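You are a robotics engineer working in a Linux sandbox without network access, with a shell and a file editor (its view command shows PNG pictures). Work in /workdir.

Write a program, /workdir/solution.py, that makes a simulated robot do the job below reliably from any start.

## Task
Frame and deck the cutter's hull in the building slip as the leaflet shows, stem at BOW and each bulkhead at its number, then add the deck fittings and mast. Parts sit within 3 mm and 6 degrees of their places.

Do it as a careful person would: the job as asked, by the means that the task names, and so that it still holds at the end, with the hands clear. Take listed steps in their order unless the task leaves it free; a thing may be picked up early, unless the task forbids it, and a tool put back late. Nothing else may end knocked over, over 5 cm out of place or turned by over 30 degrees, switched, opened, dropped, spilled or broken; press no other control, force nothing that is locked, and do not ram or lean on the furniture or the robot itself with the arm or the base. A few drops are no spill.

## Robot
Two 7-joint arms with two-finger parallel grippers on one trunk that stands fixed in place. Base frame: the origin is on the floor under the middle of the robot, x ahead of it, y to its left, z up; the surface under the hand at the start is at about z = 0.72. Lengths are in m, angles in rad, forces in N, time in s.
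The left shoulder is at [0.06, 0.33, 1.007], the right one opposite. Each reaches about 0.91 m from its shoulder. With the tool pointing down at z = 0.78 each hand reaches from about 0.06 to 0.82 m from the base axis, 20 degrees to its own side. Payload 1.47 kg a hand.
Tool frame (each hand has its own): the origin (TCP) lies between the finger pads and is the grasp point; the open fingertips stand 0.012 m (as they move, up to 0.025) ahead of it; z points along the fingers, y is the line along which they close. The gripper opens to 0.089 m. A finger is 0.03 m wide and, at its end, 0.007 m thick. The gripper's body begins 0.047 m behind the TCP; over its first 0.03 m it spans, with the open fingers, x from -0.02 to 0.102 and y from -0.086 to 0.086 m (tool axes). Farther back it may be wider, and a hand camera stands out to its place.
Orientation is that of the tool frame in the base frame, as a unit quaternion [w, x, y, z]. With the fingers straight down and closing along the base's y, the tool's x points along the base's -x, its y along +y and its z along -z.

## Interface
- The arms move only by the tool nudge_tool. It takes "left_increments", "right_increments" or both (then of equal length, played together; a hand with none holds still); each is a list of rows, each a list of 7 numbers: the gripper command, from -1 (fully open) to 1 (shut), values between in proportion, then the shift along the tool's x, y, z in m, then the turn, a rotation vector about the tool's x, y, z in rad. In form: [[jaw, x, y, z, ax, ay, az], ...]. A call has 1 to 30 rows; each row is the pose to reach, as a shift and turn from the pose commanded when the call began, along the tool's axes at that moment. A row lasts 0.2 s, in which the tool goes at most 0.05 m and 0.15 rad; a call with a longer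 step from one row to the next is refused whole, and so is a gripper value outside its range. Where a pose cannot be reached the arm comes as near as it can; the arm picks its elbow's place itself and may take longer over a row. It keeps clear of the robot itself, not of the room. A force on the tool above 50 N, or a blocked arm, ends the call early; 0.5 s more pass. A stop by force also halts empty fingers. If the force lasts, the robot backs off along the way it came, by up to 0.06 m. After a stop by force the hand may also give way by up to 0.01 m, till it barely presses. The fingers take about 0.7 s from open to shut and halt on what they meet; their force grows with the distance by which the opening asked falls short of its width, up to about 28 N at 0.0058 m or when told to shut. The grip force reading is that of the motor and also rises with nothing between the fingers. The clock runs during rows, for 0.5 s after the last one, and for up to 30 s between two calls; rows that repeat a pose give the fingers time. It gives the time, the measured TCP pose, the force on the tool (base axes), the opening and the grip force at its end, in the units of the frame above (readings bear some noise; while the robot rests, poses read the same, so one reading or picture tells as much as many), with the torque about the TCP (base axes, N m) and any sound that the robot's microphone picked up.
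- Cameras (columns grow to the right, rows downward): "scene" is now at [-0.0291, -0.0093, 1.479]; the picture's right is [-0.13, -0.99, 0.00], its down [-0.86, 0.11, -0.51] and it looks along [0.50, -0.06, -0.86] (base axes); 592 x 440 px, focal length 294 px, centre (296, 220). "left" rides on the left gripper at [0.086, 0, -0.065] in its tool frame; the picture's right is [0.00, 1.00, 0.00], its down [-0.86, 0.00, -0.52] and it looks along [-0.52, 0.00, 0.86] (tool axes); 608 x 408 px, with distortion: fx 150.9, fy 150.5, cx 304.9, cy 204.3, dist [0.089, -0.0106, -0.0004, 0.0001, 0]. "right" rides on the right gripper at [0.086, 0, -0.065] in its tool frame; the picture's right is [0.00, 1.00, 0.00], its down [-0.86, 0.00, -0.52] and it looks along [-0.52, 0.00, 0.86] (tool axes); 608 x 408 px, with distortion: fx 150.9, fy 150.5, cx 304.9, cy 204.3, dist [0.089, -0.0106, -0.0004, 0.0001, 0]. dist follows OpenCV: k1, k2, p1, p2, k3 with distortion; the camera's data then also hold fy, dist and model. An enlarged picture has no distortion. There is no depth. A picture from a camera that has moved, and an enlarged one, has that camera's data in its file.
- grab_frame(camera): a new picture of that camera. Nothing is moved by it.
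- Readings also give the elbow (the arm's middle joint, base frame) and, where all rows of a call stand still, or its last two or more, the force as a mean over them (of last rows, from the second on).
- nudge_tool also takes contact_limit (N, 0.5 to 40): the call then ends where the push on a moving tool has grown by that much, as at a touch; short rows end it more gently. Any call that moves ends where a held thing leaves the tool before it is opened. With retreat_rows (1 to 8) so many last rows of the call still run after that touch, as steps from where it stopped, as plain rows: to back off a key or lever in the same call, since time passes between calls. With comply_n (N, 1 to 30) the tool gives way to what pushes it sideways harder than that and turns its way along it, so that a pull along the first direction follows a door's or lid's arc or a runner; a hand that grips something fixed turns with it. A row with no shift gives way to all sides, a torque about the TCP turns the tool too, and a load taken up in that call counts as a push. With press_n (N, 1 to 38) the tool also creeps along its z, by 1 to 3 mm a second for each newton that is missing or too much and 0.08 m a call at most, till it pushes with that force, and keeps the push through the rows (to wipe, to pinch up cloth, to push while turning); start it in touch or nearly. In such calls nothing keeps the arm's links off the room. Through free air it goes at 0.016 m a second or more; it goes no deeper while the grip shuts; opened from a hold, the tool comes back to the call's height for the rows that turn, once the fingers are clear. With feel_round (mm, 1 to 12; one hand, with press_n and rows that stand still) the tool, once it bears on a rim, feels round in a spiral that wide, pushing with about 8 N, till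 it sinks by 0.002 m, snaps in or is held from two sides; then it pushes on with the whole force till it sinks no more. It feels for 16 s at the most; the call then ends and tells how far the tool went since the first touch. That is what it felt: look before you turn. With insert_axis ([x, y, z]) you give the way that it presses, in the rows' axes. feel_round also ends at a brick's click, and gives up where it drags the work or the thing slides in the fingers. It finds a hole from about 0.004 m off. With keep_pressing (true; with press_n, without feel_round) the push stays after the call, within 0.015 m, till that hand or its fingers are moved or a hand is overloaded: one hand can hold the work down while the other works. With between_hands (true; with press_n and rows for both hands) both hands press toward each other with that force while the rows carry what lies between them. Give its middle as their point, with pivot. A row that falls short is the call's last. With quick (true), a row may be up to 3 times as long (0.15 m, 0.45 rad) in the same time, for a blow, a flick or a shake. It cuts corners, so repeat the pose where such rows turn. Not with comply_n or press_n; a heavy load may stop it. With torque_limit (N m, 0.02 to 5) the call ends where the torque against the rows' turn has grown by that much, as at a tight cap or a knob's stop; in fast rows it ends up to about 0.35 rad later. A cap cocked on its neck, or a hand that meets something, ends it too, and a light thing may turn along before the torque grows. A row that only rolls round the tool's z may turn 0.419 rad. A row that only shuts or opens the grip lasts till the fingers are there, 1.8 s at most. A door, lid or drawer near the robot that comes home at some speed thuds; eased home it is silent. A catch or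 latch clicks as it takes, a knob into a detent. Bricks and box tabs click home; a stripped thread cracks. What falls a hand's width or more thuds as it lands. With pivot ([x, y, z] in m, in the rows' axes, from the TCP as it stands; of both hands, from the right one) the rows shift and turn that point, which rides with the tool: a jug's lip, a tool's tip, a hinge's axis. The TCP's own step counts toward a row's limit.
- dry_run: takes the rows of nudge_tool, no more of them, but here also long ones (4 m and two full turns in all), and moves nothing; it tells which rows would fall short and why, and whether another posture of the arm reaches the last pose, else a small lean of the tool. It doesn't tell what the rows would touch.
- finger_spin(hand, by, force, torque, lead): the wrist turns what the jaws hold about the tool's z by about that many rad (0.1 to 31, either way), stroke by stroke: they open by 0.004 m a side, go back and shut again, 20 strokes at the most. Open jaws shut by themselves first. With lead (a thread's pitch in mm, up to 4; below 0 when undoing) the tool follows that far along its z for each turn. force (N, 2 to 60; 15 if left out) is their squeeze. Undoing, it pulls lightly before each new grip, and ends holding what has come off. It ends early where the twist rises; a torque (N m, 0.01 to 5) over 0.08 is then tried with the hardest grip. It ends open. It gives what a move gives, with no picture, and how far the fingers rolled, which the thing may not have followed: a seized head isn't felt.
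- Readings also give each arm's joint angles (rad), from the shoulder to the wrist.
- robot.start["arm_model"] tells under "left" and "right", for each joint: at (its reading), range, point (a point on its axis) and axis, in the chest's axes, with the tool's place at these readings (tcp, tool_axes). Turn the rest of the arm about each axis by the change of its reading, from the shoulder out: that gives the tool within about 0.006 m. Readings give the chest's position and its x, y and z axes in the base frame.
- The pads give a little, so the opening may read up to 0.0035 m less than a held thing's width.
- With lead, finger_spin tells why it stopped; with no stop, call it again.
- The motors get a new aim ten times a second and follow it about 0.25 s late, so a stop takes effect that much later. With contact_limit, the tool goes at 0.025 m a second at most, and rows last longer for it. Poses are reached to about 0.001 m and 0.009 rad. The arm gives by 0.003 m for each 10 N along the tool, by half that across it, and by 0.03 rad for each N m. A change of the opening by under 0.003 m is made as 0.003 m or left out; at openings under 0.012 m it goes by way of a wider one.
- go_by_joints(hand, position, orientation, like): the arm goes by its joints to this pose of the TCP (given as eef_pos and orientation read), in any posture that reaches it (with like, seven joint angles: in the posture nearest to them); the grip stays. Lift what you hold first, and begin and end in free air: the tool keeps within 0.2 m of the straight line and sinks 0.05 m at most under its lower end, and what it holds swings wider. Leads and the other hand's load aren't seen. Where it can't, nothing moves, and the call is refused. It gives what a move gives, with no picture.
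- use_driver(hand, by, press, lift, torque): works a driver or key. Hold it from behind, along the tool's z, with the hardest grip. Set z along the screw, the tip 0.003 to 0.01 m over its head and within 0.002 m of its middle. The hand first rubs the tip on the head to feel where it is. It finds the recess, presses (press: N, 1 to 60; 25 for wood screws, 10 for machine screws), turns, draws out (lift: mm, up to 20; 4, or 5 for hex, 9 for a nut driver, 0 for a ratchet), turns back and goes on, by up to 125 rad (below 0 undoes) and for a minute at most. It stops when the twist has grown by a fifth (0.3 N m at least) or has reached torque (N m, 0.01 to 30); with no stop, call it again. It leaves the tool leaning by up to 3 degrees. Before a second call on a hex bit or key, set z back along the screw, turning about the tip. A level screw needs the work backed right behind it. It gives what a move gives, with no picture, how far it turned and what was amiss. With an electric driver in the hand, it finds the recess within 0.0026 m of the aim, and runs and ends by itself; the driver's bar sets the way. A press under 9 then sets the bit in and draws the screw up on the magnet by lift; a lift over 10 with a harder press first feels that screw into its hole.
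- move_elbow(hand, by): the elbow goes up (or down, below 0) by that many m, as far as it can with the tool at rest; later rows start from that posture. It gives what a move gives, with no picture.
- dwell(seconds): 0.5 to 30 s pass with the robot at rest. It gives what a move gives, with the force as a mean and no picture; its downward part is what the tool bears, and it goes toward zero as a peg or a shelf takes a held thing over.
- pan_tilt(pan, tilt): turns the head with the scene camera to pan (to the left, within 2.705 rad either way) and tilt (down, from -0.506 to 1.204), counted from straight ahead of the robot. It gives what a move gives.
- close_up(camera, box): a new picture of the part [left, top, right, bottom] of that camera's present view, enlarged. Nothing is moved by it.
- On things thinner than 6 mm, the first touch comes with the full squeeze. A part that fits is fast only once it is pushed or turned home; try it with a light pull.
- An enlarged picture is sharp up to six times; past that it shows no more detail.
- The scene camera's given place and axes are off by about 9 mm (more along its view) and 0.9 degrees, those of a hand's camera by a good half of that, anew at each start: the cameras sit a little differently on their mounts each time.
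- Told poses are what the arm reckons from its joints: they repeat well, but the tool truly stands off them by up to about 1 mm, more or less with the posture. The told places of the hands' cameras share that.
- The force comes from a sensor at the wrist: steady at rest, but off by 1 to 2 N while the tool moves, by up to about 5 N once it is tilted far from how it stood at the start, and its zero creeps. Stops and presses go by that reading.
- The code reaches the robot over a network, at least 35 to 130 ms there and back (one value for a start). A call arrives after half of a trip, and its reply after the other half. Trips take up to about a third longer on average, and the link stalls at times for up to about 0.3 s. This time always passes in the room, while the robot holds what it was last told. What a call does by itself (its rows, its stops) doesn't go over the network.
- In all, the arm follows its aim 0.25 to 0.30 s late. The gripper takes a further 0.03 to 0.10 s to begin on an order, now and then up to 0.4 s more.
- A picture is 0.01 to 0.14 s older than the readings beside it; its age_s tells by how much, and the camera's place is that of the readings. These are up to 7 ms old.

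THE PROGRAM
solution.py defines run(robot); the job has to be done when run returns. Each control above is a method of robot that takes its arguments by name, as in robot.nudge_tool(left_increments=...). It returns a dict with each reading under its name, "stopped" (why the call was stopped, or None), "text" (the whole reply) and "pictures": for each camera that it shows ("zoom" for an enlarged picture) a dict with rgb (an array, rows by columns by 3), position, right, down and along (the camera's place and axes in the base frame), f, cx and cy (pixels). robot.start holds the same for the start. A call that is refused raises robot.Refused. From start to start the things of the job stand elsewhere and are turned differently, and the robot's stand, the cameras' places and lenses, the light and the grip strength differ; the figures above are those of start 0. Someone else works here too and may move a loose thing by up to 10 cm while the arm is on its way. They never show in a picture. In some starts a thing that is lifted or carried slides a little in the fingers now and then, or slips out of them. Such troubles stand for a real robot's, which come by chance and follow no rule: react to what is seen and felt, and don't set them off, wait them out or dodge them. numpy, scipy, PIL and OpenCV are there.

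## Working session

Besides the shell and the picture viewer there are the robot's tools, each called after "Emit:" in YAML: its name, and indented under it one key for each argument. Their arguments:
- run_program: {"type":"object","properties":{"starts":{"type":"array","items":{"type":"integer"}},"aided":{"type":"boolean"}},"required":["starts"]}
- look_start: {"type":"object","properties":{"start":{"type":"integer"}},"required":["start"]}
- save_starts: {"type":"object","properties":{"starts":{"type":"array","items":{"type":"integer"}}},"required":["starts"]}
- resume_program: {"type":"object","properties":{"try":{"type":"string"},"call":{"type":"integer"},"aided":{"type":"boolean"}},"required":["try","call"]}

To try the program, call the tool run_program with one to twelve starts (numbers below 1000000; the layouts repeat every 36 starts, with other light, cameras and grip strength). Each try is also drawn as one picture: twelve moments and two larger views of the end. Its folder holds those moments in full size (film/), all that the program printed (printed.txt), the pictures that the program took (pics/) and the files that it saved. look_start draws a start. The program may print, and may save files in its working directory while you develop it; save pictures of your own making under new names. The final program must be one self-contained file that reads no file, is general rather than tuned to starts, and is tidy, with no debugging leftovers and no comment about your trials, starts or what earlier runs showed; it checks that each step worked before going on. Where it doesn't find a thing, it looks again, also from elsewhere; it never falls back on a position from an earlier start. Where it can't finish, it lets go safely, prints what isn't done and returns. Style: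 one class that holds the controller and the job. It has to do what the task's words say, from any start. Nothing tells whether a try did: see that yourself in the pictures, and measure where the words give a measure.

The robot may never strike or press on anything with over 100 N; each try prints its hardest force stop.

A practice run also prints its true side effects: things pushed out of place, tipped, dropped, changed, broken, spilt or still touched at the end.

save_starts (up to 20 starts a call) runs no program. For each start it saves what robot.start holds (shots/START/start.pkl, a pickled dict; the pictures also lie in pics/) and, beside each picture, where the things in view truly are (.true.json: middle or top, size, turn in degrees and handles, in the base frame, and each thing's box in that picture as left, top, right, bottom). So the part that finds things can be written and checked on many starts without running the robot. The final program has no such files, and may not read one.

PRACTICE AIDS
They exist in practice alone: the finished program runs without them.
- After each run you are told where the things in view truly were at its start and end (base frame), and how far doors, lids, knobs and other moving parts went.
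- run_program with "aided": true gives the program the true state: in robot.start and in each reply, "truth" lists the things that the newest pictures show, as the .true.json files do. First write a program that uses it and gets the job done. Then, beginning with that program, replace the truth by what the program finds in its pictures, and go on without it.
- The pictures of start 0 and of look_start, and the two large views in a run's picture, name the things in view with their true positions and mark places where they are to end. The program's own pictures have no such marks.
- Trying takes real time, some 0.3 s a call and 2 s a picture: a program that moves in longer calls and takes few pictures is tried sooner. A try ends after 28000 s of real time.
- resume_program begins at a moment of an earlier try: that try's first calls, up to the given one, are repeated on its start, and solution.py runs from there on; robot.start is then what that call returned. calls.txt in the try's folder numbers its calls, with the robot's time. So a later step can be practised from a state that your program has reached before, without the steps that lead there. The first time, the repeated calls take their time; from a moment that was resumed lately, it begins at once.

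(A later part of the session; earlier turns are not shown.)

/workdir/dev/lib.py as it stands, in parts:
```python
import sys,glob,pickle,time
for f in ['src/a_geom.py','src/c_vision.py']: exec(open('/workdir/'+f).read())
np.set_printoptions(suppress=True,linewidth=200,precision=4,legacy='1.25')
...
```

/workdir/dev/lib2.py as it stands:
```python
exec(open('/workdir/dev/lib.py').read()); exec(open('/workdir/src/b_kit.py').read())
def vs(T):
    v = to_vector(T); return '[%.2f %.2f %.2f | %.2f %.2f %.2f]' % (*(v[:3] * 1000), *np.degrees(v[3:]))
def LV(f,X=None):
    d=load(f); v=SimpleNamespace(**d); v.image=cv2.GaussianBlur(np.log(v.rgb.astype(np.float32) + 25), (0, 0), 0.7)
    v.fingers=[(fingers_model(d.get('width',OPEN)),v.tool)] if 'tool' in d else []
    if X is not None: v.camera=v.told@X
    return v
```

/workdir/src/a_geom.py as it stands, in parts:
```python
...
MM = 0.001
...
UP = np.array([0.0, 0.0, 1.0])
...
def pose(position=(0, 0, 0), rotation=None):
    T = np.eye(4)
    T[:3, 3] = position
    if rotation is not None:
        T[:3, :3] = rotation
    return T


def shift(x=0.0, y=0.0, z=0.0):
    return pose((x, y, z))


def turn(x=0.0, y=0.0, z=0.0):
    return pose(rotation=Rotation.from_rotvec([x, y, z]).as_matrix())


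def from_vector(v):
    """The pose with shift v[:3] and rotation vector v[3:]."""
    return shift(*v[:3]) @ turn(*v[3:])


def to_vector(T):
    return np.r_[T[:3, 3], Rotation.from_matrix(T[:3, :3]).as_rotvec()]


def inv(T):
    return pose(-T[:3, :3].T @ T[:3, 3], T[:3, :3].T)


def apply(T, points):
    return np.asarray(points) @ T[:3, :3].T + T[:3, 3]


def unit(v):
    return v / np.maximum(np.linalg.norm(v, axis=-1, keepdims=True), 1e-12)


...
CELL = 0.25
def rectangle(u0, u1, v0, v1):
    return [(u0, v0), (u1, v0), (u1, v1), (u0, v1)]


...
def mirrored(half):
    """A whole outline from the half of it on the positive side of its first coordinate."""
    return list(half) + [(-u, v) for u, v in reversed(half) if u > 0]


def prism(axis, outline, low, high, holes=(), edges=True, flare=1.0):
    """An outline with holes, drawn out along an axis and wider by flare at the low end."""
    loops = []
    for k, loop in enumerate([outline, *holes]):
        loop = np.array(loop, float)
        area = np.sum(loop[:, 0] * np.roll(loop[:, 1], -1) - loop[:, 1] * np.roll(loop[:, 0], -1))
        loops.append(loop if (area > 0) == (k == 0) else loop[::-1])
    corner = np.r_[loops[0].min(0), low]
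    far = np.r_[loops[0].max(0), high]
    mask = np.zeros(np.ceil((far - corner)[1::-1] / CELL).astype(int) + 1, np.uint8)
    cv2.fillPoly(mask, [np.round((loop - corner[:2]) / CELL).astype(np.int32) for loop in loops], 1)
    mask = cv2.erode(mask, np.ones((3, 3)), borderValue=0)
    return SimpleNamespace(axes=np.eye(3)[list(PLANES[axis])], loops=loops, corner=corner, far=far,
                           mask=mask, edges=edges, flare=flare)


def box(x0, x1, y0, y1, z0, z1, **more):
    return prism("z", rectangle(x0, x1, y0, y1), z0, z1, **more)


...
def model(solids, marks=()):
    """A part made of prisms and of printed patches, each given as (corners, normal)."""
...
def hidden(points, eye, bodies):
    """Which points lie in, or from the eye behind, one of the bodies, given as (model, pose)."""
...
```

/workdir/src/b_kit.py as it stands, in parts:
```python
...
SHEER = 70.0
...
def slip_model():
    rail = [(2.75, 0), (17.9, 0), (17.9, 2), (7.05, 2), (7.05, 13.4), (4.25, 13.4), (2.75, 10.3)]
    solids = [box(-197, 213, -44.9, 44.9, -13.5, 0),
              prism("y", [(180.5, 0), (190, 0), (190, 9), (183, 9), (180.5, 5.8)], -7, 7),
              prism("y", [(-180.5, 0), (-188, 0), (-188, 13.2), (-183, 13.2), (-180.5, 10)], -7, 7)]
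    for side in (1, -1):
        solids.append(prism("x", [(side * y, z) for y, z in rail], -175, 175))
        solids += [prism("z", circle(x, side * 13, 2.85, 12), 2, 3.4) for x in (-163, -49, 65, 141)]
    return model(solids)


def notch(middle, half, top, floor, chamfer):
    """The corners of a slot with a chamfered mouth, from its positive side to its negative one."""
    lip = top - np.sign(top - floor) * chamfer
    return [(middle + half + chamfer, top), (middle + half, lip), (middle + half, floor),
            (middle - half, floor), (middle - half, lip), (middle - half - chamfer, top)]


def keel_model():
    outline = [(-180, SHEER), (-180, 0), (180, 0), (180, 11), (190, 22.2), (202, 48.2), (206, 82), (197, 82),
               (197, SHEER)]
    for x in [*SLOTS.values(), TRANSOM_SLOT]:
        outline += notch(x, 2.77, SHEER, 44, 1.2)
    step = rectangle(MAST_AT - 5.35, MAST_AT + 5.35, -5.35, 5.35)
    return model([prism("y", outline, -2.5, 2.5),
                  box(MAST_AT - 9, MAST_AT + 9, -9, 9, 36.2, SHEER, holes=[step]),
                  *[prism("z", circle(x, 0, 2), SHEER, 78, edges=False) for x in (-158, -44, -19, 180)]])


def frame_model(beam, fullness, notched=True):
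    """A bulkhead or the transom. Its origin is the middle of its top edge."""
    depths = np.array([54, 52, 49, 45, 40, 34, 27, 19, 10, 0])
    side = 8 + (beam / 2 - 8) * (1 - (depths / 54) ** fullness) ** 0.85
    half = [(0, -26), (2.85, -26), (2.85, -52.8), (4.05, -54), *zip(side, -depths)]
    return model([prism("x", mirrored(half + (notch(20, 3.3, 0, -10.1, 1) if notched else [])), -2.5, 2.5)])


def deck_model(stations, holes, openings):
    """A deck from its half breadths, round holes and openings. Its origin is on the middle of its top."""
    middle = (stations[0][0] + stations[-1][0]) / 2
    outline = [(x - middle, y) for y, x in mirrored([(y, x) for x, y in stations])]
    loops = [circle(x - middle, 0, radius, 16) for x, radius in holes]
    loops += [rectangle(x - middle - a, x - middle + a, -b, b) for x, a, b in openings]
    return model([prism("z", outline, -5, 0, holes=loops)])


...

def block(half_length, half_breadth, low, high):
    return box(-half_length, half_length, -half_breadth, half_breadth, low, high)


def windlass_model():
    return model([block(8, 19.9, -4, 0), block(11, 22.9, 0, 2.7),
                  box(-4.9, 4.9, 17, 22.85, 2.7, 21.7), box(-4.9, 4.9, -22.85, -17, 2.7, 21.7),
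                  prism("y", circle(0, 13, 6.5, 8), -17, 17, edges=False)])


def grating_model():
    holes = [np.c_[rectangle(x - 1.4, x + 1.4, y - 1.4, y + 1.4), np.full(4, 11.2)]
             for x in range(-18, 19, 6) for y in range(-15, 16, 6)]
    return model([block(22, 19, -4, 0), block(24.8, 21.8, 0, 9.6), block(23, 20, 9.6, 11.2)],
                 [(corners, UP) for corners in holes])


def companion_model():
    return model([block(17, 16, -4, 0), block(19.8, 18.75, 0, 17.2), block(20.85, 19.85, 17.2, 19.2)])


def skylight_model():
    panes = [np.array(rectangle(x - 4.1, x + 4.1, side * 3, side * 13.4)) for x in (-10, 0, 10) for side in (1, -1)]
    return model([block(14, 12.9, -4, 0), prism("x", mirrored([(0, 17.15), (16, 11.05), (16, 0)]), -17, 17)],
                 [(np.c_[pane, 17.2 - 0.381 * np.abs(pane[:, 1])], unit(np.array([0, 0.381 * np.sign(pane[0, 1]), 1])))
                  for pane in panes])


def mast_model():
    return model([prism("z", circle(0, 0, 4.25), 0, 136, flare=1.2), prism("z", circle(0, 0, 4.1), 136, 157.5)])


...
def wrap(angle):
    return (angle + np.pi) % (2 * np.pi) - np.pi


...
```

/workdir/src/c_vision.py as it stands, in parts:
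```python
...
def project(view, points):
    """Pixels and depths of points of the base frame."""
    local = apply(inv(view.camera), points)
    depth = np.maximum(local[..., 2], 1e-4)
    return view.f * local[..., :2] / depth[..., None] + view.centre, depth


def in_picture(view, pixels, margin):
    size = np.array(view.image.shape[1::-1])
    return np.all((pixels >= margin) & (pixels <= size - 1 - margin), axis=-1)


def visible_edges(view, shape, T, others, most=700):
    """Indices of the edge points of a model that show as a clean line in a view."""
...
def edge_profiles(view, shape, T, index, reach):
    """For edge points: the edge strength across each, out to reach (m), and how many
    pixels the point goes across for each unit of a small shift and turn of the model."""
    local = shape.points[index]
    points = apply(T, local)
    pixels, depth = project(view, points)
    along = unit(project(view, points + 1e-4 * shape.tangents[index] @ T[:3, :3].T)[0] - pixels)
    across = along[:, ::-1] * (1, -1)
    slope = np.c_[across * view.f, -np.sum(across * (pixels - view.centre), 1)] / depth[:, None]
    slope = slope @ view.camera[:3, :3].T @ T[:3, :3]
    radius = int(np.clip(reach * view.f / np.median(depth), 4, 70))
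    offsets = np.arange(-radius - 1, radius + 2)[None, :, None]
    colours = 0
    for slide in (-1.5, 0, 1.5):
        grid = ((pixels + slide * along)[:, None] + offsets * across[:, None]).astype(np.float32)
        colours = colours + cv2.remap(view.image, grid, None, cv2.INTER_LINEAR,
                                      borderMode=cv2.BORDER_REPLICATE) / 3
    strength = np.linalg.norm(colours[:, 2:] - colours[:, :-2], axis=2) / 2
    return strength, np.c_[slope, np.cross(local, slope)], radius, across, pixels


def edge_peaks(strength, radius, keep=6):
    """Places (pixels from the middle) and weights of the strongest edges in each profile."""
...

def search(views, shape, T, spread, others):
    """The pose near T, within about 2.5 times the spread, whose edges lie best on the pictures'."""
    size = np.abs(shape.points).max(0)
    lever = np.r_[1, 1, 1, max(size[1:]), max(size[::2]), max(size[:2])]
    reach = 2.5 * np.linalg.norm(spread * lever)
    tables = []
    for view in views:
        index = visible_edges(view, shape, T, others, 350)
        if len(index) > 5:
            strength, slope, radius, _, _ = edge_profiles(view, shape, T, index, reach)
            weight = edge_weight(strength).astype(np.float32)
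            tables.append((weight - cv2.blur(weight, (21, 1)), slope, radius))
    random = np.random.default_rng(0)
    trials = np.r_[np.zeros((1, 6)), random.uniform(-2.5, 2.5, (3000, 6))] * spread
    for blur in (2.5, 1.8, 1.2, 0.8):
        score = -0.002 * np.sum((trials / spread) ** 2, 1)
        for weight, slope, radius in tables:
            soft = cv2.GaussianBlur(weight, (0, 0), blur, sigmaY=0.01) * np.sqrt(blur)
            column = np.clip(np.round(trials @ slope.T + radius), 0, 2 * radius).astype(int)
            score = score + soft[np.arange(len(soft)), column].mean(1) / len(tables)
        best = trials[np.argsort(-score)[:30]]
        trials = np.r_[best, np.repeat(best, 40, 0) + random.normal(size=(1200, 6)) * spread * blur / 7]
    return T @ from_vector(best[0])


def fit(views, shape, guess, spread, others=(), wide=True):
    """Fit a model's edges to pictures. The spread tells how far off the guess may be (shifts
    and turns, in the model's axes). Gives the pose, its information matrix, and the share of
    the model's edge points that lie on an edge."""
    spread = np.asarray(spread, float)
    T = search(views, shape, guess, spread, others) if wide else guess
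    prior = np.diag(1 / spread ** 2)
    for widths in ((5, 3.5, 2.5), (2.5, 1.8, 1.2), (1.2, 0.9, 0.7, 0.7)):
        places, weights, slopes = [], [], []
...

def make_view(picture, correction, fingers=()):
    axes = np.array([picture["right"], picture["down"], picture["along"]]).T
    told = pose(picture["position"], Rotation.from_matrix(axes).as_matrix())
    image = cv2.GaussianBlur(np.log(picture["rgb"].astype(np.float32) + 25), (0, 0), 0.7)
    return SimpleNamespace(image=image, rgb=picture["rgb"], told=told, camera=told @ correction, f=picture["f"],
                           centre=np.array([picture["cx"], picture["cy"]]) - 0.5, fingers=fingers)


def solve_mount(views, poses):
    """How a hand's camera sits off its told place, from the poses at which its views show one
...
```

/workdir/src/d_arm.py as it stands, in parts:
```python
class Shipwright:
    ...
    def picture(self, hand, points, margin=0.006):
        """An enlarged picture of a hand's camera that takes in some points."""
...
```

View /workdir/pics/a.png

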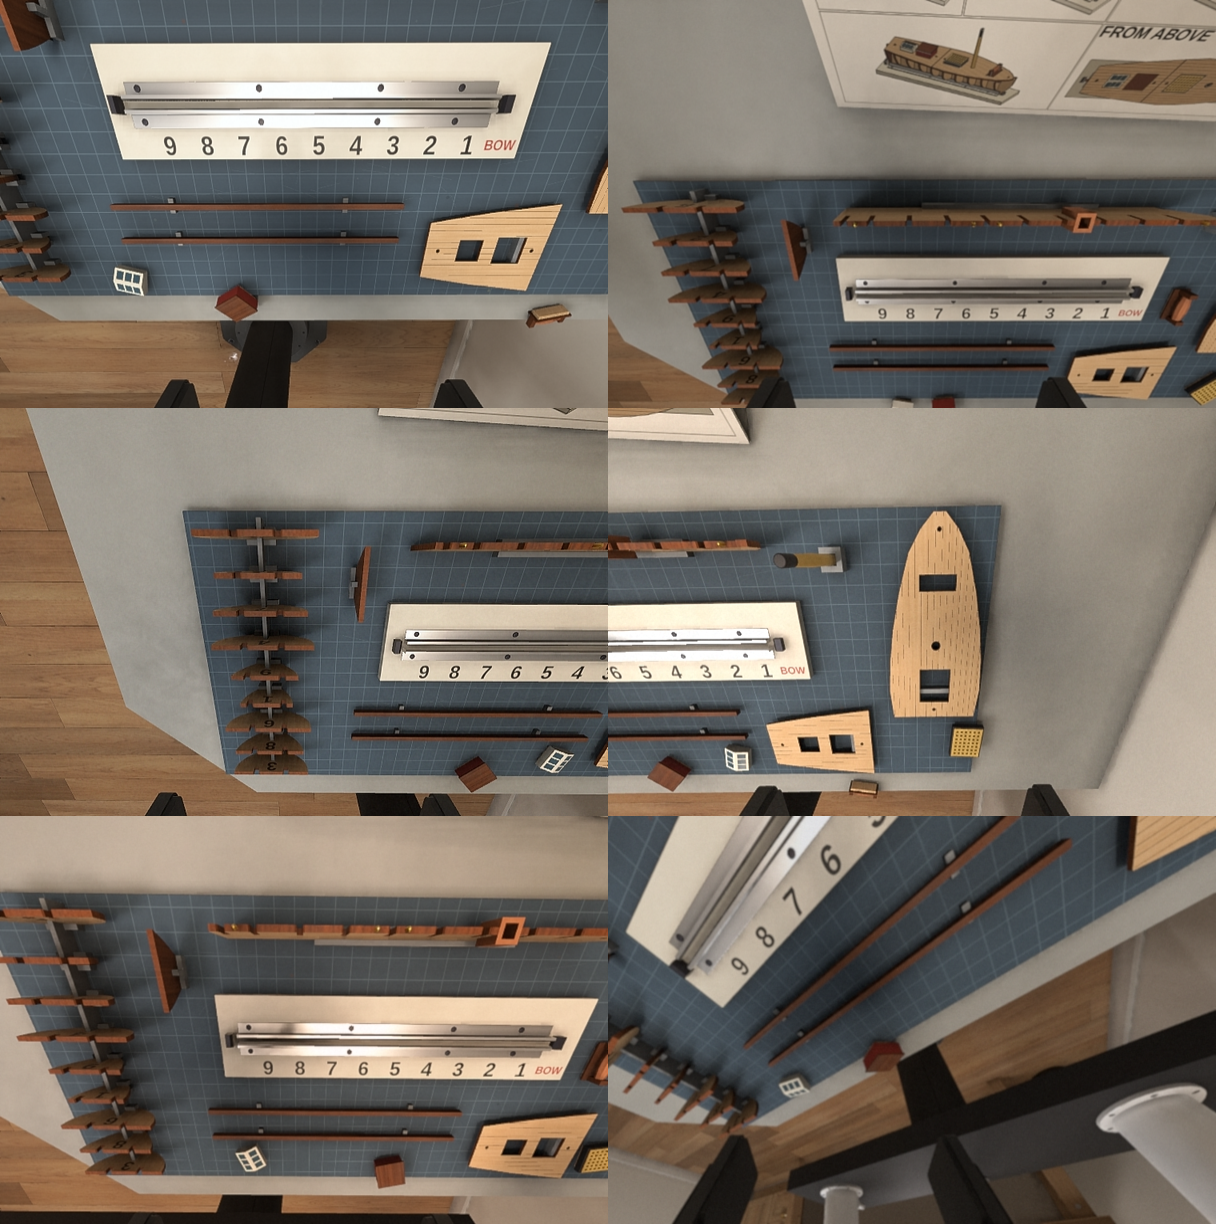

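```bash
cd /workdir; python3 - <<'E'
s=open('src/a_geom.py').read()
s=s.replace('''def prism(axis, outline, low, high, holes=(), edges=True, flare=1.0):
    """An outline with holes, drawn out along an axis and wider by flare at the low end."""''','''def prism(axis, outline, low, high, colour=None, rim=None, holes=(), edges=True, flare=1.0):
    """An outline with holes, drawn out along an axis and wider by flare at the low end.
    Its sides have the colour rim."""''')
s=s.replace("mask=mask, edges=edges","mask=mask, colour=colour, rim=rim or colour, edges=edges")
s=s.replace('''def box(x0, x1, y0, y1, z0, z1, **more):
    return prism("z", rectangle(x0, x1, y0, y1), z0, z1, **more)''','''def box(x0, x1, y0, y1, z0, z1, colour=None, **more):
    return prism("z", rectangle(x0, x1, y0, y1), z0, z1, colour, **more)''')
open('src/a_geom.py','w').write(s)
s=open('src/b_kit.py').read()
for a,b in [('44.9, -13.5, 0)','44.9, -13.5, 0, "white")'),('prism("y", outline, -2.5, 2.5)','prism("y", outline, -2.5, 2.5, "ply", "red")'),('36.2, SHEER, holes','36.2, SHEER, "red", holes'),
 ('def frame_model(beam, fullness, notched=True):','def frame_model(beam, fullness, colour="ply", notched=True):'),
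 ('''    return model([prism("x", mirrored(half + (notch(20, 3.3, 0, -10.1, 1) if notched else [])), -2.5, 2.5)])''','''    half += notch(20, 3.3, 0, -10.1, 1) if notched else []
    return model([prism("x", mirrored(half), -2.5, 2.5, colour, "red")])'''),
 ('outline, -5, 0, holes','outline, -5, 0, "ply", "red", holes'),
 ('def block(half_length, half_breadth, low, high):\n    return box(-half_length, half_length, -half_breadth, half_breadth, low, high)','def block(half_length, half_breadth, low, high, colour=None):\n    return box(-half_length, half_length, -half_breadth, half_breadth, low, high, colour)'),
 ('22.9, 0, 2.7)','22.9, 0, 2.7, "red")'),('2.7, 21.7)','2.7, 21.7, "red")'),('-17, 17, edges=False','-17, 17, "red", edges=False'),('9.6, 11.2)','9.6, 11.2, "yellow")'),
 ('0, 17.2), block(20.85, 19.85, 17.2, 19.2)','0, 17.2, "red"), block(20.85, 19.85, 17.2, 19.2, "red")'),('(16, 0)]), -17, 17)','(16, 0)]), -17, 17, "white")'),('0, 136, flare','0, 136, "yellow", flare'),
 ('def mast_model():','def stringer_model():\n    return model([block(165, 3, -10, 0, "red")])\n\n\ndef mast_model():')]:
    assert a in s,a
    s=s.replace(a,b)
open('src/b_kit.py','w').write(s)

s=open('src/c_vision.py').read()
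a=s.index('def fit('); b=s.index('def make_view')
s=s[:a]+'''def refine(views, shape, T, guess, spread, others):
    """Draw a model's edges onto the nearest edges of the pictures. Gives the pose, its
    covariance, and the share of the model's edge points that lie on an edge."""
    prior = np.diag(1 / spread ** 2)
    for widths in ((5, 3.5, 2.5), (2.5, 1.8, 1.2), (1.2, 0.9, 0.7, 0.7)):
        places, weights, slopes = [], [], []
        for view in views:
            index = visible_edges(view, shape, T, others)
            if len(index) > 5:
                strength, slope, radius = edge_profiles(view, shape, T, index, 0)
                place, weight = edge_peaks(strength, radius)
                places.append(place), weights.append(weight), slopes.append(slope)
        if not places:
            return SimpleNamespace(pose=guess, covariance=np.diag(spread ** 2), share=0.0, count=0)
        place, weight, slope = map(np.concatenate, (places, weights, slopes))
        step, strayed = np.zeros(6), to_vector(inv(guess) @ T)
        for width in widths:
            miss = place - (slope @ step)[:, None]
            claim = weight * np.exp(-0.5 * (miss / width) ** 2)
            claim /= claim.sum(1, keepdims=True) + 0.25
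            trust = min(1.0, 60 / len(slope)) / (0.6 * width) ** 2
            information = trust * (slope.T * claim.sum(1)) @ slope + prior
            pull = trust * slope.T @ np.sum(claim * miss, 1) - prior @ (strayed + step)
            step = step + np.linalg.solve(information, pull)
        T = T @ from_vector(step)
    miss = place - (slope @ step)[:, None]
    share = np.mean(np.max(weight * (np.abs(miss) < 1.0), 1))
    return SimpleNamespace(pose=T, covariance=np.linalg.inv(information), share=share, count=len(slope))


def shrunk(view, factor):
    image = cv2.resize(view.image, None, fx=1 / factor, fy=1 / factor, interpolation=cv2.INTER_AREA)
    return SimpleNamespace(**{**vars(view), "image": cv2.GaussianBlur(image, (0, 0), 0.5), "f": view.f / factor,
                              "centre": (view.centre + 0.5) / factor - 0.5})


def fit(views, shape, guess, spread, others=()):
    """Fit a model's edges to pictures, in smaller copies first if the guess is loose. The
    spread tells how far off it may be, as shifts and turns in the model's axes."""
    spread = np.asarray(spread, float)
    scale = max(view.f / np.linalg.norm(view.camera[:3, 3] - guess[:3, 3]) for view in views)
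    factor = min(4, int(scale * np.max(spread * levers(shape)) / 3))
    T, left = guess, spread
    if factor > 1:
        small = [shrunk(view, factor) for view in views]
        rough = refine(small, shape, search(small, shape, T, spread, others), guess, spread, others)
        T, left = rough.pose, np.minimum(spread, 2 * np.sqrt(np.diag(rough.covariance)))
    return refine(views, shape, search(views, shape, T, left, others), guess, spread, others)


def best(fits):
    return max(fits, key=lambda found: found.share)


'''+s[b:]
s=s.replace("radius, across, pixels","radius").replace("radius, _, _ =","radius =")
s=s.replace('''def search(views''','''def levers(shape):
    """How far a model's edges go for each unit of a shift and turn."""
    size = np.abs(shape.points).max(0)
    return np.r_[1, 1, 1, max(size[1:]), max(size[::2]), max(size[:2])]


def search(views''')
s=s.replace('''    size = np.abs(shape.points).max(0)
    lever = np.r_[1, 1, 1, max(size[1:]), max(size[::2]), max(size[:2])]
    reach = 2.5 * np.linalg.norm(spread * lever)''','''    reach = 2.5 * np.linalg.norm(spread * levers(shape))''')
s=s.replace("best = trials[np.argsort(-score)[:30]]","leaders = trials[np.argsort(-score)[:30]]").replace("np.r_[best, np.repeat(best, 40, 0)","np.r_[leaders, np.repeat(leaders, 40, 0)").replace("from_vector(best[0])","from_vector(leaders[0])")
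open('src/c_vision.py','w').write(s)
E
cat > src/c_with_scan.py <<'E'


# ---------------------------------------------------------------- finding things by colour

HUES = {"white": (0.30, 0.50), "ply": (0.52, 1.00), "red": (0.85, 1.35), "yellow": (0.50, 1.50)}


def tints(rgb):
    """Per pixel, the logarithms of red over green, of red over blue and of brightness."""
    red, green, blue = np.log(cv2.GaussianBlur(rgb.astype(np.float32), (0, 0), 0.8) + 4).transpose(2, 0, 1)
    return np.dstack([red - green, red - blue, (red + green + blue) / 3])


def mat_tint(rgb):
    """The tint of the mat, which is the bluest thing in a wide picture."""
    tint = tints(rgb).reshape(-1, 3)
    tint = tint[tint[:, 2] > 3.5]
    return np.median(tint[tint[:, 1] < np.percentile(tint[:, 1], 25)], axis=0)


def colour_maps(view, mat):
    """How well each pixel agrees with each of the kit's colours, from 0 to 1."""
    tint = tints(view.rgb) - mat
    maps = {name: np.exp(-0.5 * np.sum(((tint[..., :2] - hue) / (0.17, 0.28)) ** 2, 2)) for name, hue in HUES.items()}
    maps["white"] *= np.clip((tint[..., 2] - 0.4) / 0.7, 0, 1)
    return np.array(list(maps.values()), np.float32)


def signature(shape, attitude):
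    """For a part that rests in an attitude: points that show it from above and points beside
    it, each with the index of the colour that the former should have and the latter not."""
    random = np.random.default_rng(0)
    bodies, sky = [(shape, attitude)], 50 * UP
    points, colours = [], []
    for solid in shape.solids:
        cells = np.argwhere(solid.mask)[:, ::-1] * CELL + solid.corner[:2]
        count = min(6000, int(len(cells) * CELL ** 2 * (solid.far[2] - solid.corner[2]) / 4))
        local = np.c_[random.choice(cells, count), random.uniform(solid.corner[2], solid.far[2], count)]
        inner = apply(attitude, local @ solid.axes * MM)
        others = [(SimpleNamespace(solids=[s for s in shape.solids if not s.colour]), attitude)]
        if solid.colour:
            inner = inner[~hidden(inner + 0.002 * UP, sky, others if solid.rim == solid.colour else bodies)]
            flat = abs(attitude[2, :3] @ solid.axes[2]) > 0.7
            points.append(inner)
            colours += [list(HUES).index(solid.colour if flat else solid.rim)] * len(inner)
    order = random.permutation(len(colours))
    points, colours = np.vstack(points)[order], np.array(colours)[order]
    ring, parents = np.tile(points, (8, 1))[:3000], np.tile(colours, 8)[:3000]
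    push = np.c_[unit(random.normal(size=(len(ring), 2))), np.zeros(len(ring))] * 0.007
    beside = ~hidden(ring + push - UP, sky, bodies) & ~hidden(ring + 0.7 * push - UP, sky, bodies)
    return (points[:120], colours[:120]), ((ring + push)[beside][:120], parents[beside][:120])


def likeness(view, marks, places, count):
    """How much a view looks like a signature at places (rows of x, y, z and yaw)."""
    cos, sin = np.cos(places[:, 3:]), np.sin(places[:, 3:])
    means = []
    for points, colours in marks:
        x, y, z = points[:count].T
        world = np.dstack([cos * x - sin * y, sin * x + cos * y, 0 * cos + z]) + places[:, None, :3]
        pixels = project(view, world)[0]
        seen = in_picture(view, pixels, 0)
        column, row = np.round(pixels * seen[..., None]).astype(int).transpose(2, 0, 1)
        means.append(np.where(seen, view.maps[colours[:count], row, column], 0.25).mean(1))
    return means[0] - means[1]


def scan(view, shape, attitude, height, draws=60000, keep=6):
    """The poses, with their likeness, at which a view best shows a part that rests in an
    attitude with its origin at a height."""
    random = np.random.default_rng(0)
    marks = signature(shape, attitude)
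    points, colours = marks[0]
    odds = view.maps[colours[0]].ravel().astype(float) ** 2 + 1e-9
    row, column = np.divmod(random.choice(len(odds), draws, p=odds / odds.sum()), view.maps.shape[2])
    rays = np.c_[(np.c_[column, row] - view.centre) / view.f, np.ones(draws)] @ view.camera[:3, :3].T
    anchor, yaw = points[random.integers(len(points), size=draws)], random.uniform(0, 2 * np.pi, draws)
    eye = view.camera[:3, 3]
    hits = eye + rays * ((height + anchor[:, 2] - eye[2]) / np.minimum(rays[:, 2], -0.1))[:, None]
    places = np.c_[hits - Rotation.from_rotvec(np.outer(yaw, UP)).apply(anchor), yaw]
    places = places[np.argsort(-likeness(view, marks, places, 14))[:draws // 20]]
    radius = np.linalg.norm(points[:, :2], axis=1).max() + 0.005
    for step in (0.006, 0.003, 0.0015, 0.001):
        score = likeness(view, marks, places, 120)
        order, leaders = np.argsort(-score), []
        while len(order) and len(leaders) < 2 * keep:
            leaders.append(order[0])
            apart = places[order] - places[order[0]]
            order = order[(np.linalg.norm(apart[:, :2], axis=1) > 0.015) | (np.abs(wrap(apart[:, 3])) > 0.5)]
        found = [(score[k], pose(places[k, :3]) @ turn(z=places[k, 3]) @ attitude) for k in leaders[:keep]]
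        jitter = random.normal(size=(120 * len(leaders), 4)) * (step, step, 0, step / radius)
        places = np.r_[places[leaders], np.repeat(places[leaders], 120, 0) + jitter * random.random((len(jitter), 1))]
    return found
E
sed -i "s#\['src/a_geom.py','src/c_vision.py'\]#['src/a_geom.py','src/c_vision.py','src/c_with_scan.py']#" dev/lib.py
cat > dev/t9.py <<'E'
exec(open('/workdir/dev/lib2.py').read())
slip=slip_model(); out={}
for s in(0,3,5,8,9,15,23,29):
    d=f'runs/012_start{s}/'; v=LV(d+'look.pkl'); mat=mat_tint(v.rgb); v.maps=colour_maps(v,mat); t=time.time()
    c=scan(v,slip,np.eye(4),.745); t1=time.time()-t
    F=[fit([v],slip,T@X,[.006,.005,.008,.02,.015,.015]) for _,T in c[:1] for X in(np.eye(4),shift(.016)@turn(z=np.pi))]; f=best(F)
    print(s,'mat',mat.round(2),[round(float(a),2) for a,_ in c],vs(c[0][1]),vs(f.pose),[round(float(x.share),2) for x in F],round(t1,1),round(time.time()-t-t1,1))
    for h in('right','left'):
        V=[LV(d+f'cal_{h}{i}.pkl') for i in range(6)]
        F=[fit([x],slip,f.pose,[.008,.008,.008,.02,.02,.02]) for x in V]
        k=[i for i in range(6) if F[i].share>.6]
        X,S,miss=solve_mount([V[i] for i in k],[F[i].pose for i in k])
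        for x in V: x.camera=x.told@X
        F2=[fit([x],slip,S,[.002,.002,.002,.006,.006,.006]) for x in V]
        X2,S2,miss2=solve_mount(V,[x.pose for x in F2]); out[s,h]=X2; out[s,h,'S']=S2
        print('  ',h,[round(float(x.share),2) for x in F],[round(float(x.share),2) for x in F2],vs(X2),vs(S2),round(miss*1000,1),round(miss2*1000,1),[mat_tint(LV(d+f'over_{h}{i}.pkl').rgb).round(2) for i in(0,1)])
pickle.dump(out,open('dev/cal.pkl','wb'))
E
python3 dev/t9.py
```

```text
0 mat [-0.04 -0.02  4.36] [0.31, 0.3, 0.3, 0.29, 0.28, 0.28] [446.22 -77.03 745.00 | 0.00 0.00 -89.88] [454.21 -91.18 756.65 | 0.06 0.40 -89.67] [0.88, 0.67] 0.7 0.1
   right [0.9, 0.91, 0.91, 0.88, 0.9, 0.91] [0.9, 0.91, 0.91, 0.87, 0.9, 0.92] [0.49 -0.09 12.23 | 0.30 -0.17 0.21] [449.98 -91.40 745.31 | -0.06 0.23 -89.90] 0.5 0.4 [array([-0.05, -0.03,  4.38], dtype=float32), array([-0.04, -0.01,  4.47], dtype=float32)]
   left [0.85, 0.83, 0.89, 0.91, 0.83, 0.88] [0.85, 0.83, 0.9, 0.89, 0.92, 0.88] [3.59 -0.17 -2.30 | 0.89 0.06 -0.40] [448.76 -92.13 744.60 | -0.51 0.58 -89.91] 0.4 0.4 [array([-0.11, -0.17,  4.38], dtype=float32), array([-0.11, -0.15,  4.42], dtype=float32)]
3 mat [-0.1  -0.16  4.48] [0.39, 0.39, 0.38, 0.37, 0.37, 0.37] [545.24 -54.82 745.00 | 0.00 0.00 90.56] [546.75 -39.85 739.32 | -1.06 1.12 -89.46] [0.68, 0.92] 0.7 0.2
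   right [0.85, 0.88, 0.91, 0.83, 0.91, 0.91] [0.86, 0.88, 0.91, 0.85, 0.89, 0.91] [3.92 4.93 -4.19 | 0.55 -0.61 0.42] [548.97 -41.66 745.29 | -0.31 0.41 -90.11] 0.6 0.5 [array([-0.1 , -0.16,  4.42], dtype=float32), array([-0.09, -0.14,  4.54], dtype=float32)]
   left [0.89, 0.91, 0.91, 0.86, 0.92, 0.9] [0.9, 0.91, 0.91, 0.87, 0.92, 0.9] [0.04 2.11 -5.67 | 0.78 -0.17 -0.06] [548.46 -42.41 744.56 | -0.33 0.20 -90.09] 0.6 0.6 [array([-0.12, -0.18,  4.35], dtype=float32), array([-0.11, -0.17,  4.36], dtype=float32)]
5 mat [-0.11 -0.19  4.24] [0.43, 0.41, 0.41, 0.4, 0.4, 0.39] [452.23 -259.01 745.00 | 0.00 0.00 90.12] [454.28 -243.37 742.08 | -0.23 0.24 -89.78] [0.65, 0.87] 0.6 0.1
   right [0.89, 0.93, 0.85, 0.85, 0.88, 0.9] [0.83, 0.86, 0.85, 0.85, 0.86, 0.89] [-0.15 4.45 -0.32 | 0.01 -0.25 0.00] [450.46 -242.01 744.85 | 0.13 0.05 -89.97] 0.5 0.5 [array([-0.12, -0.19,  4.33], dtype=float32), array([-0.11, -0.17,  4.5 ], dtype=float32)]
   left [0.87, 0.9, 0.83, 0.9, 0.79, 0.92] [0.88, 0.89, 0.83, 0.89, 0.79, 0.92] [-1.37 1.96 -2.47 | 0.06 0.43 -0.25] [449.85 -242.55 744.19 | -0.24 0.20 -89.84] 1.2 1.1 [array([-0.12, -0.18,  4.34], dtype=float32), array([-0.12, -0.17,  4.37], dtype=float32)]
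8 mat [-0.13 -0.21  4.36] [0.38, 0.36, 0.35, 0.33, 0.32, 0.31] [491.59 -161.53 745.00 | 0.00 0.00 90.17] [490.28 -141.87 732.78 | -1.02 0.65 -89.96] [0.65, 0.87] 0.6 0.2
   right [0.83, 0.85, 0.88, 0.82, 0.92, 0.9] [0.84, 0.86, 0.91, 0.83, 0.9, 0.9] [1.82 3.81 -14.11 | 0.72 -0.30 -0.25] [499.39 -141.47 744.88 | -0.34 0.36 -89.91] 0.3 0.3 [array([-0.13, -0.21,  4.25], dtype=float32), array([-0.11, -0.18,  4.35], dtype=float32)]
   left [0.83, 0.86, 0.85, 0.91, 0.88, 0.88] [0.84, 0.85, 0.86, 0.9, 0.88, 0.88] [0.05 8.25 -1.08 | 0.42 -0.06 0.17] [499.89 -140.90 744.86 | -0.76 0.72 -89.91] 0.4 0.4 [array([-0.07, -0.13,  4.42], dtype=float32), array([-0.07, -0.12,  4.42], dtype=float32)]
9 mat [-0.1  -0.15  4.16] [0.46, 0.46, 0.45, 0.44, 0.43, 0.42] [442.24 -65.90 745.00 | 0.00 0.00 89.82] [446.00 -45.54 744.10 | -0.56 0.80 -89.75] [0.69, 0.86] 0.7 0.1
   right [0.88, 0.91, 0.89, 0.87, 0.82, 0.89] [0.88, 0.93, 0.89, 0.87, 0.89, 0.89] [-2.37 1.24 -2.61 | 0.55 -0.19 0.33] [449.92 -42.56 745.24 | -0.40 0.34 -90.07] 0.7 0.6 [array([-0.11, -0.17,  4.31], dtype=float32), array([-0.09, -0.14,  4.4 ], dtype=float32)]
   left [0.82, 0.84, 0.71, 0.88, 0.86, 0.86] [0.84, 0.84, 0.86, 0.86, 0.86, 0.86] [2.13 5.16 7.31 | 0.19 -0.33 -0.15] [449.19 -42.82 744.82 | -0.71 0.46 -89.80] 4.5 0.4 [array([-0.09, -0.16,  4.15], dtype=float32), array([-0.09, -0.16,  4.24], dtype=float32)]
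15 mat [-0.13 -0.21  4.51] [0.42, 0.41, 0.41, 0.4, 0.4, 0.39] [652.21 -148.29 745.00 | -0.00 -0.00 -90.01] [651.31 -145.73 742.16 | -0.43 0.28 -89.82] [0.91, 0.61] 0.7 0.2
   right [0.85, 0.9, 0.89, 0.86, 0.9, 0.89] [0.86, 0.89, 0.9, 0.83, 0.89, 0.88] [-2.67 3.59 -2.57 | 0.36 -0.35 0.04] [650.94 -141.65 745.63 | -0.06 0.24 -90.02] 0.5 0.5 [array([-0.13, -0.21,  4.46], dtype=float32), array([-0.12, -0.19,  4.66], dtype=float32)]
   left [0.82, 0.75, 0.79, 0.82, 0.78, 0.82] [0.82, 0.75, 0.79, 0.82, 0.79, 0.83] [0.26 -3.05 0.19 | 0.36 0.10 -0.29] [650.34 -142.06 745.17 | 0.59 -0.47 -89.85] 2.0 1.2 [array([-0.12, -0.19,  4.39], dtype=float32), array([-0.11, -0.17,  4.42], dtype=float32)]
23 mat [-0.06 -0.1   4.48] [0.38, 0.37, 0.36, 0.36, 0.36, 0.36] [592.17 -102.53 745.00 | 0.00 0.00 90.37] [592.28 -84.76 740.60 | -0.27 0.22 -90.15] [0.67, 0.91] 0.6 0.2
   right [0.83, 0.87, 0.89, 0.83, 0.86, 0.65] [0.83, 0.87, 0.88, 0.86, 0.85, 0.9] [7.49 -3.02 -6.09 | 0.24 -0.05 -0.32] [599.35 -91.11 744.34 | -0.17 0.28 -89.94] 7.8 0.6 [array([-0.06, -0.1 ,  4.36], dtype=float32), array([-0.04, -0.07,  4.43], dtype=float32)]
   left [0.83, 0.62, 0.8, 0.91, 0.87, 0.89] [0.83, 0.89, 0.82, 0.91, 0.89, 0.9] [2.30 -1.27 -8.43 | 0.33 -0.14 0.41] [599.43 -90.64 744.51 | 0.04 0.08 -89.98] 10.1 0.4 [array([-0.08, -0.12,  4.44], dtype=float32), array([-0.07, -0.1 ,  4.43], dtype=float32)]
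29 mat [-0.07 -0.1   4.47] [0.3, 0.29, 0.28, 0.28, 0.27, 0.27] [498.75 -270.20 745.00 | 0.00 0.00 89.51] [503.99 -242.82 752.58 | -1.19 0.62 -90.17] [0.6, 0.89] 0.7 0.2
   right [0.87, 0.92, 0.87, 0.82, 0.89, 0.82] [0.87, 0.92, 0.88, 0.83, 0.89, 0.84] [0.22 3.36 10.83 | 0.49 -0.19 -0.18] [499.21 -241.82 743.88 | -0.12 0.15 -90.20] 0.7 0.7 [array([-0.07, -0.1 ,  4.53], dtype=float32), array([-0.06, -0.08,  4.49], dtype=float32)]
   left [0.88, 0.86, 0.85, 0.89, 0.84, 0.87] [0.88, 0.87, 0.88, 0.87, 0.81, 0.88] [3.31 -0.46 3.27 | 0.34 0.19 -0.34] [499.95 -241.96 744.02 | -0.15 0.14 -89.98] 1.0 0.9 [array([-0.05, -0.07,  4.4 ], dtype=float32), array([-0.04, -0.05,  4.43], dtype=float32)]
```

```bash
cd /workdir; ls; wc -l src/*.py dev/*.py; cat mk.sh
```

```text
dev
mk.sh
mont.py
pics
runs
shots
solution.py
src
start0
tab.py
  158 src/a_geom.py
  168 src/b_kit.py
  178 src/c_vision.py
   93 src/c_with_scan.py
  108 src/d_arm.py
   54 dev/base.py
   21 dev/dbg.py
   52 dev/e1.py
   32 dev/e2.py
   38 dev/e3.py
   14 dev/e4.py
   11 dev/e5.py
   20 dev/e6.py
   21 dev/geo.py
   50 dev/gridcal.py
   54 dev/lib.py
    8 dev/lib2.py
   13 dev/mont.py
   26 dev/ortho.py
   23 dev/pnp.py
   20 dev/shapes0.py
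    7 dev/t1.py
   17 dev/t2.py
   13 dev/t3.py
   20 dev/t4.py
   31 dev/t5.py
   54 dev/t6.py
   18 dev/t7.py
   18 dev/t8.py
   17 dev/t9.py
 1357 total
#!/bin/bash
cd /workdir; cat src/[a-z]_*.py "$@" > solution.py; python3 -c "import ast;ast.parse(open('solution.py').read())"
```

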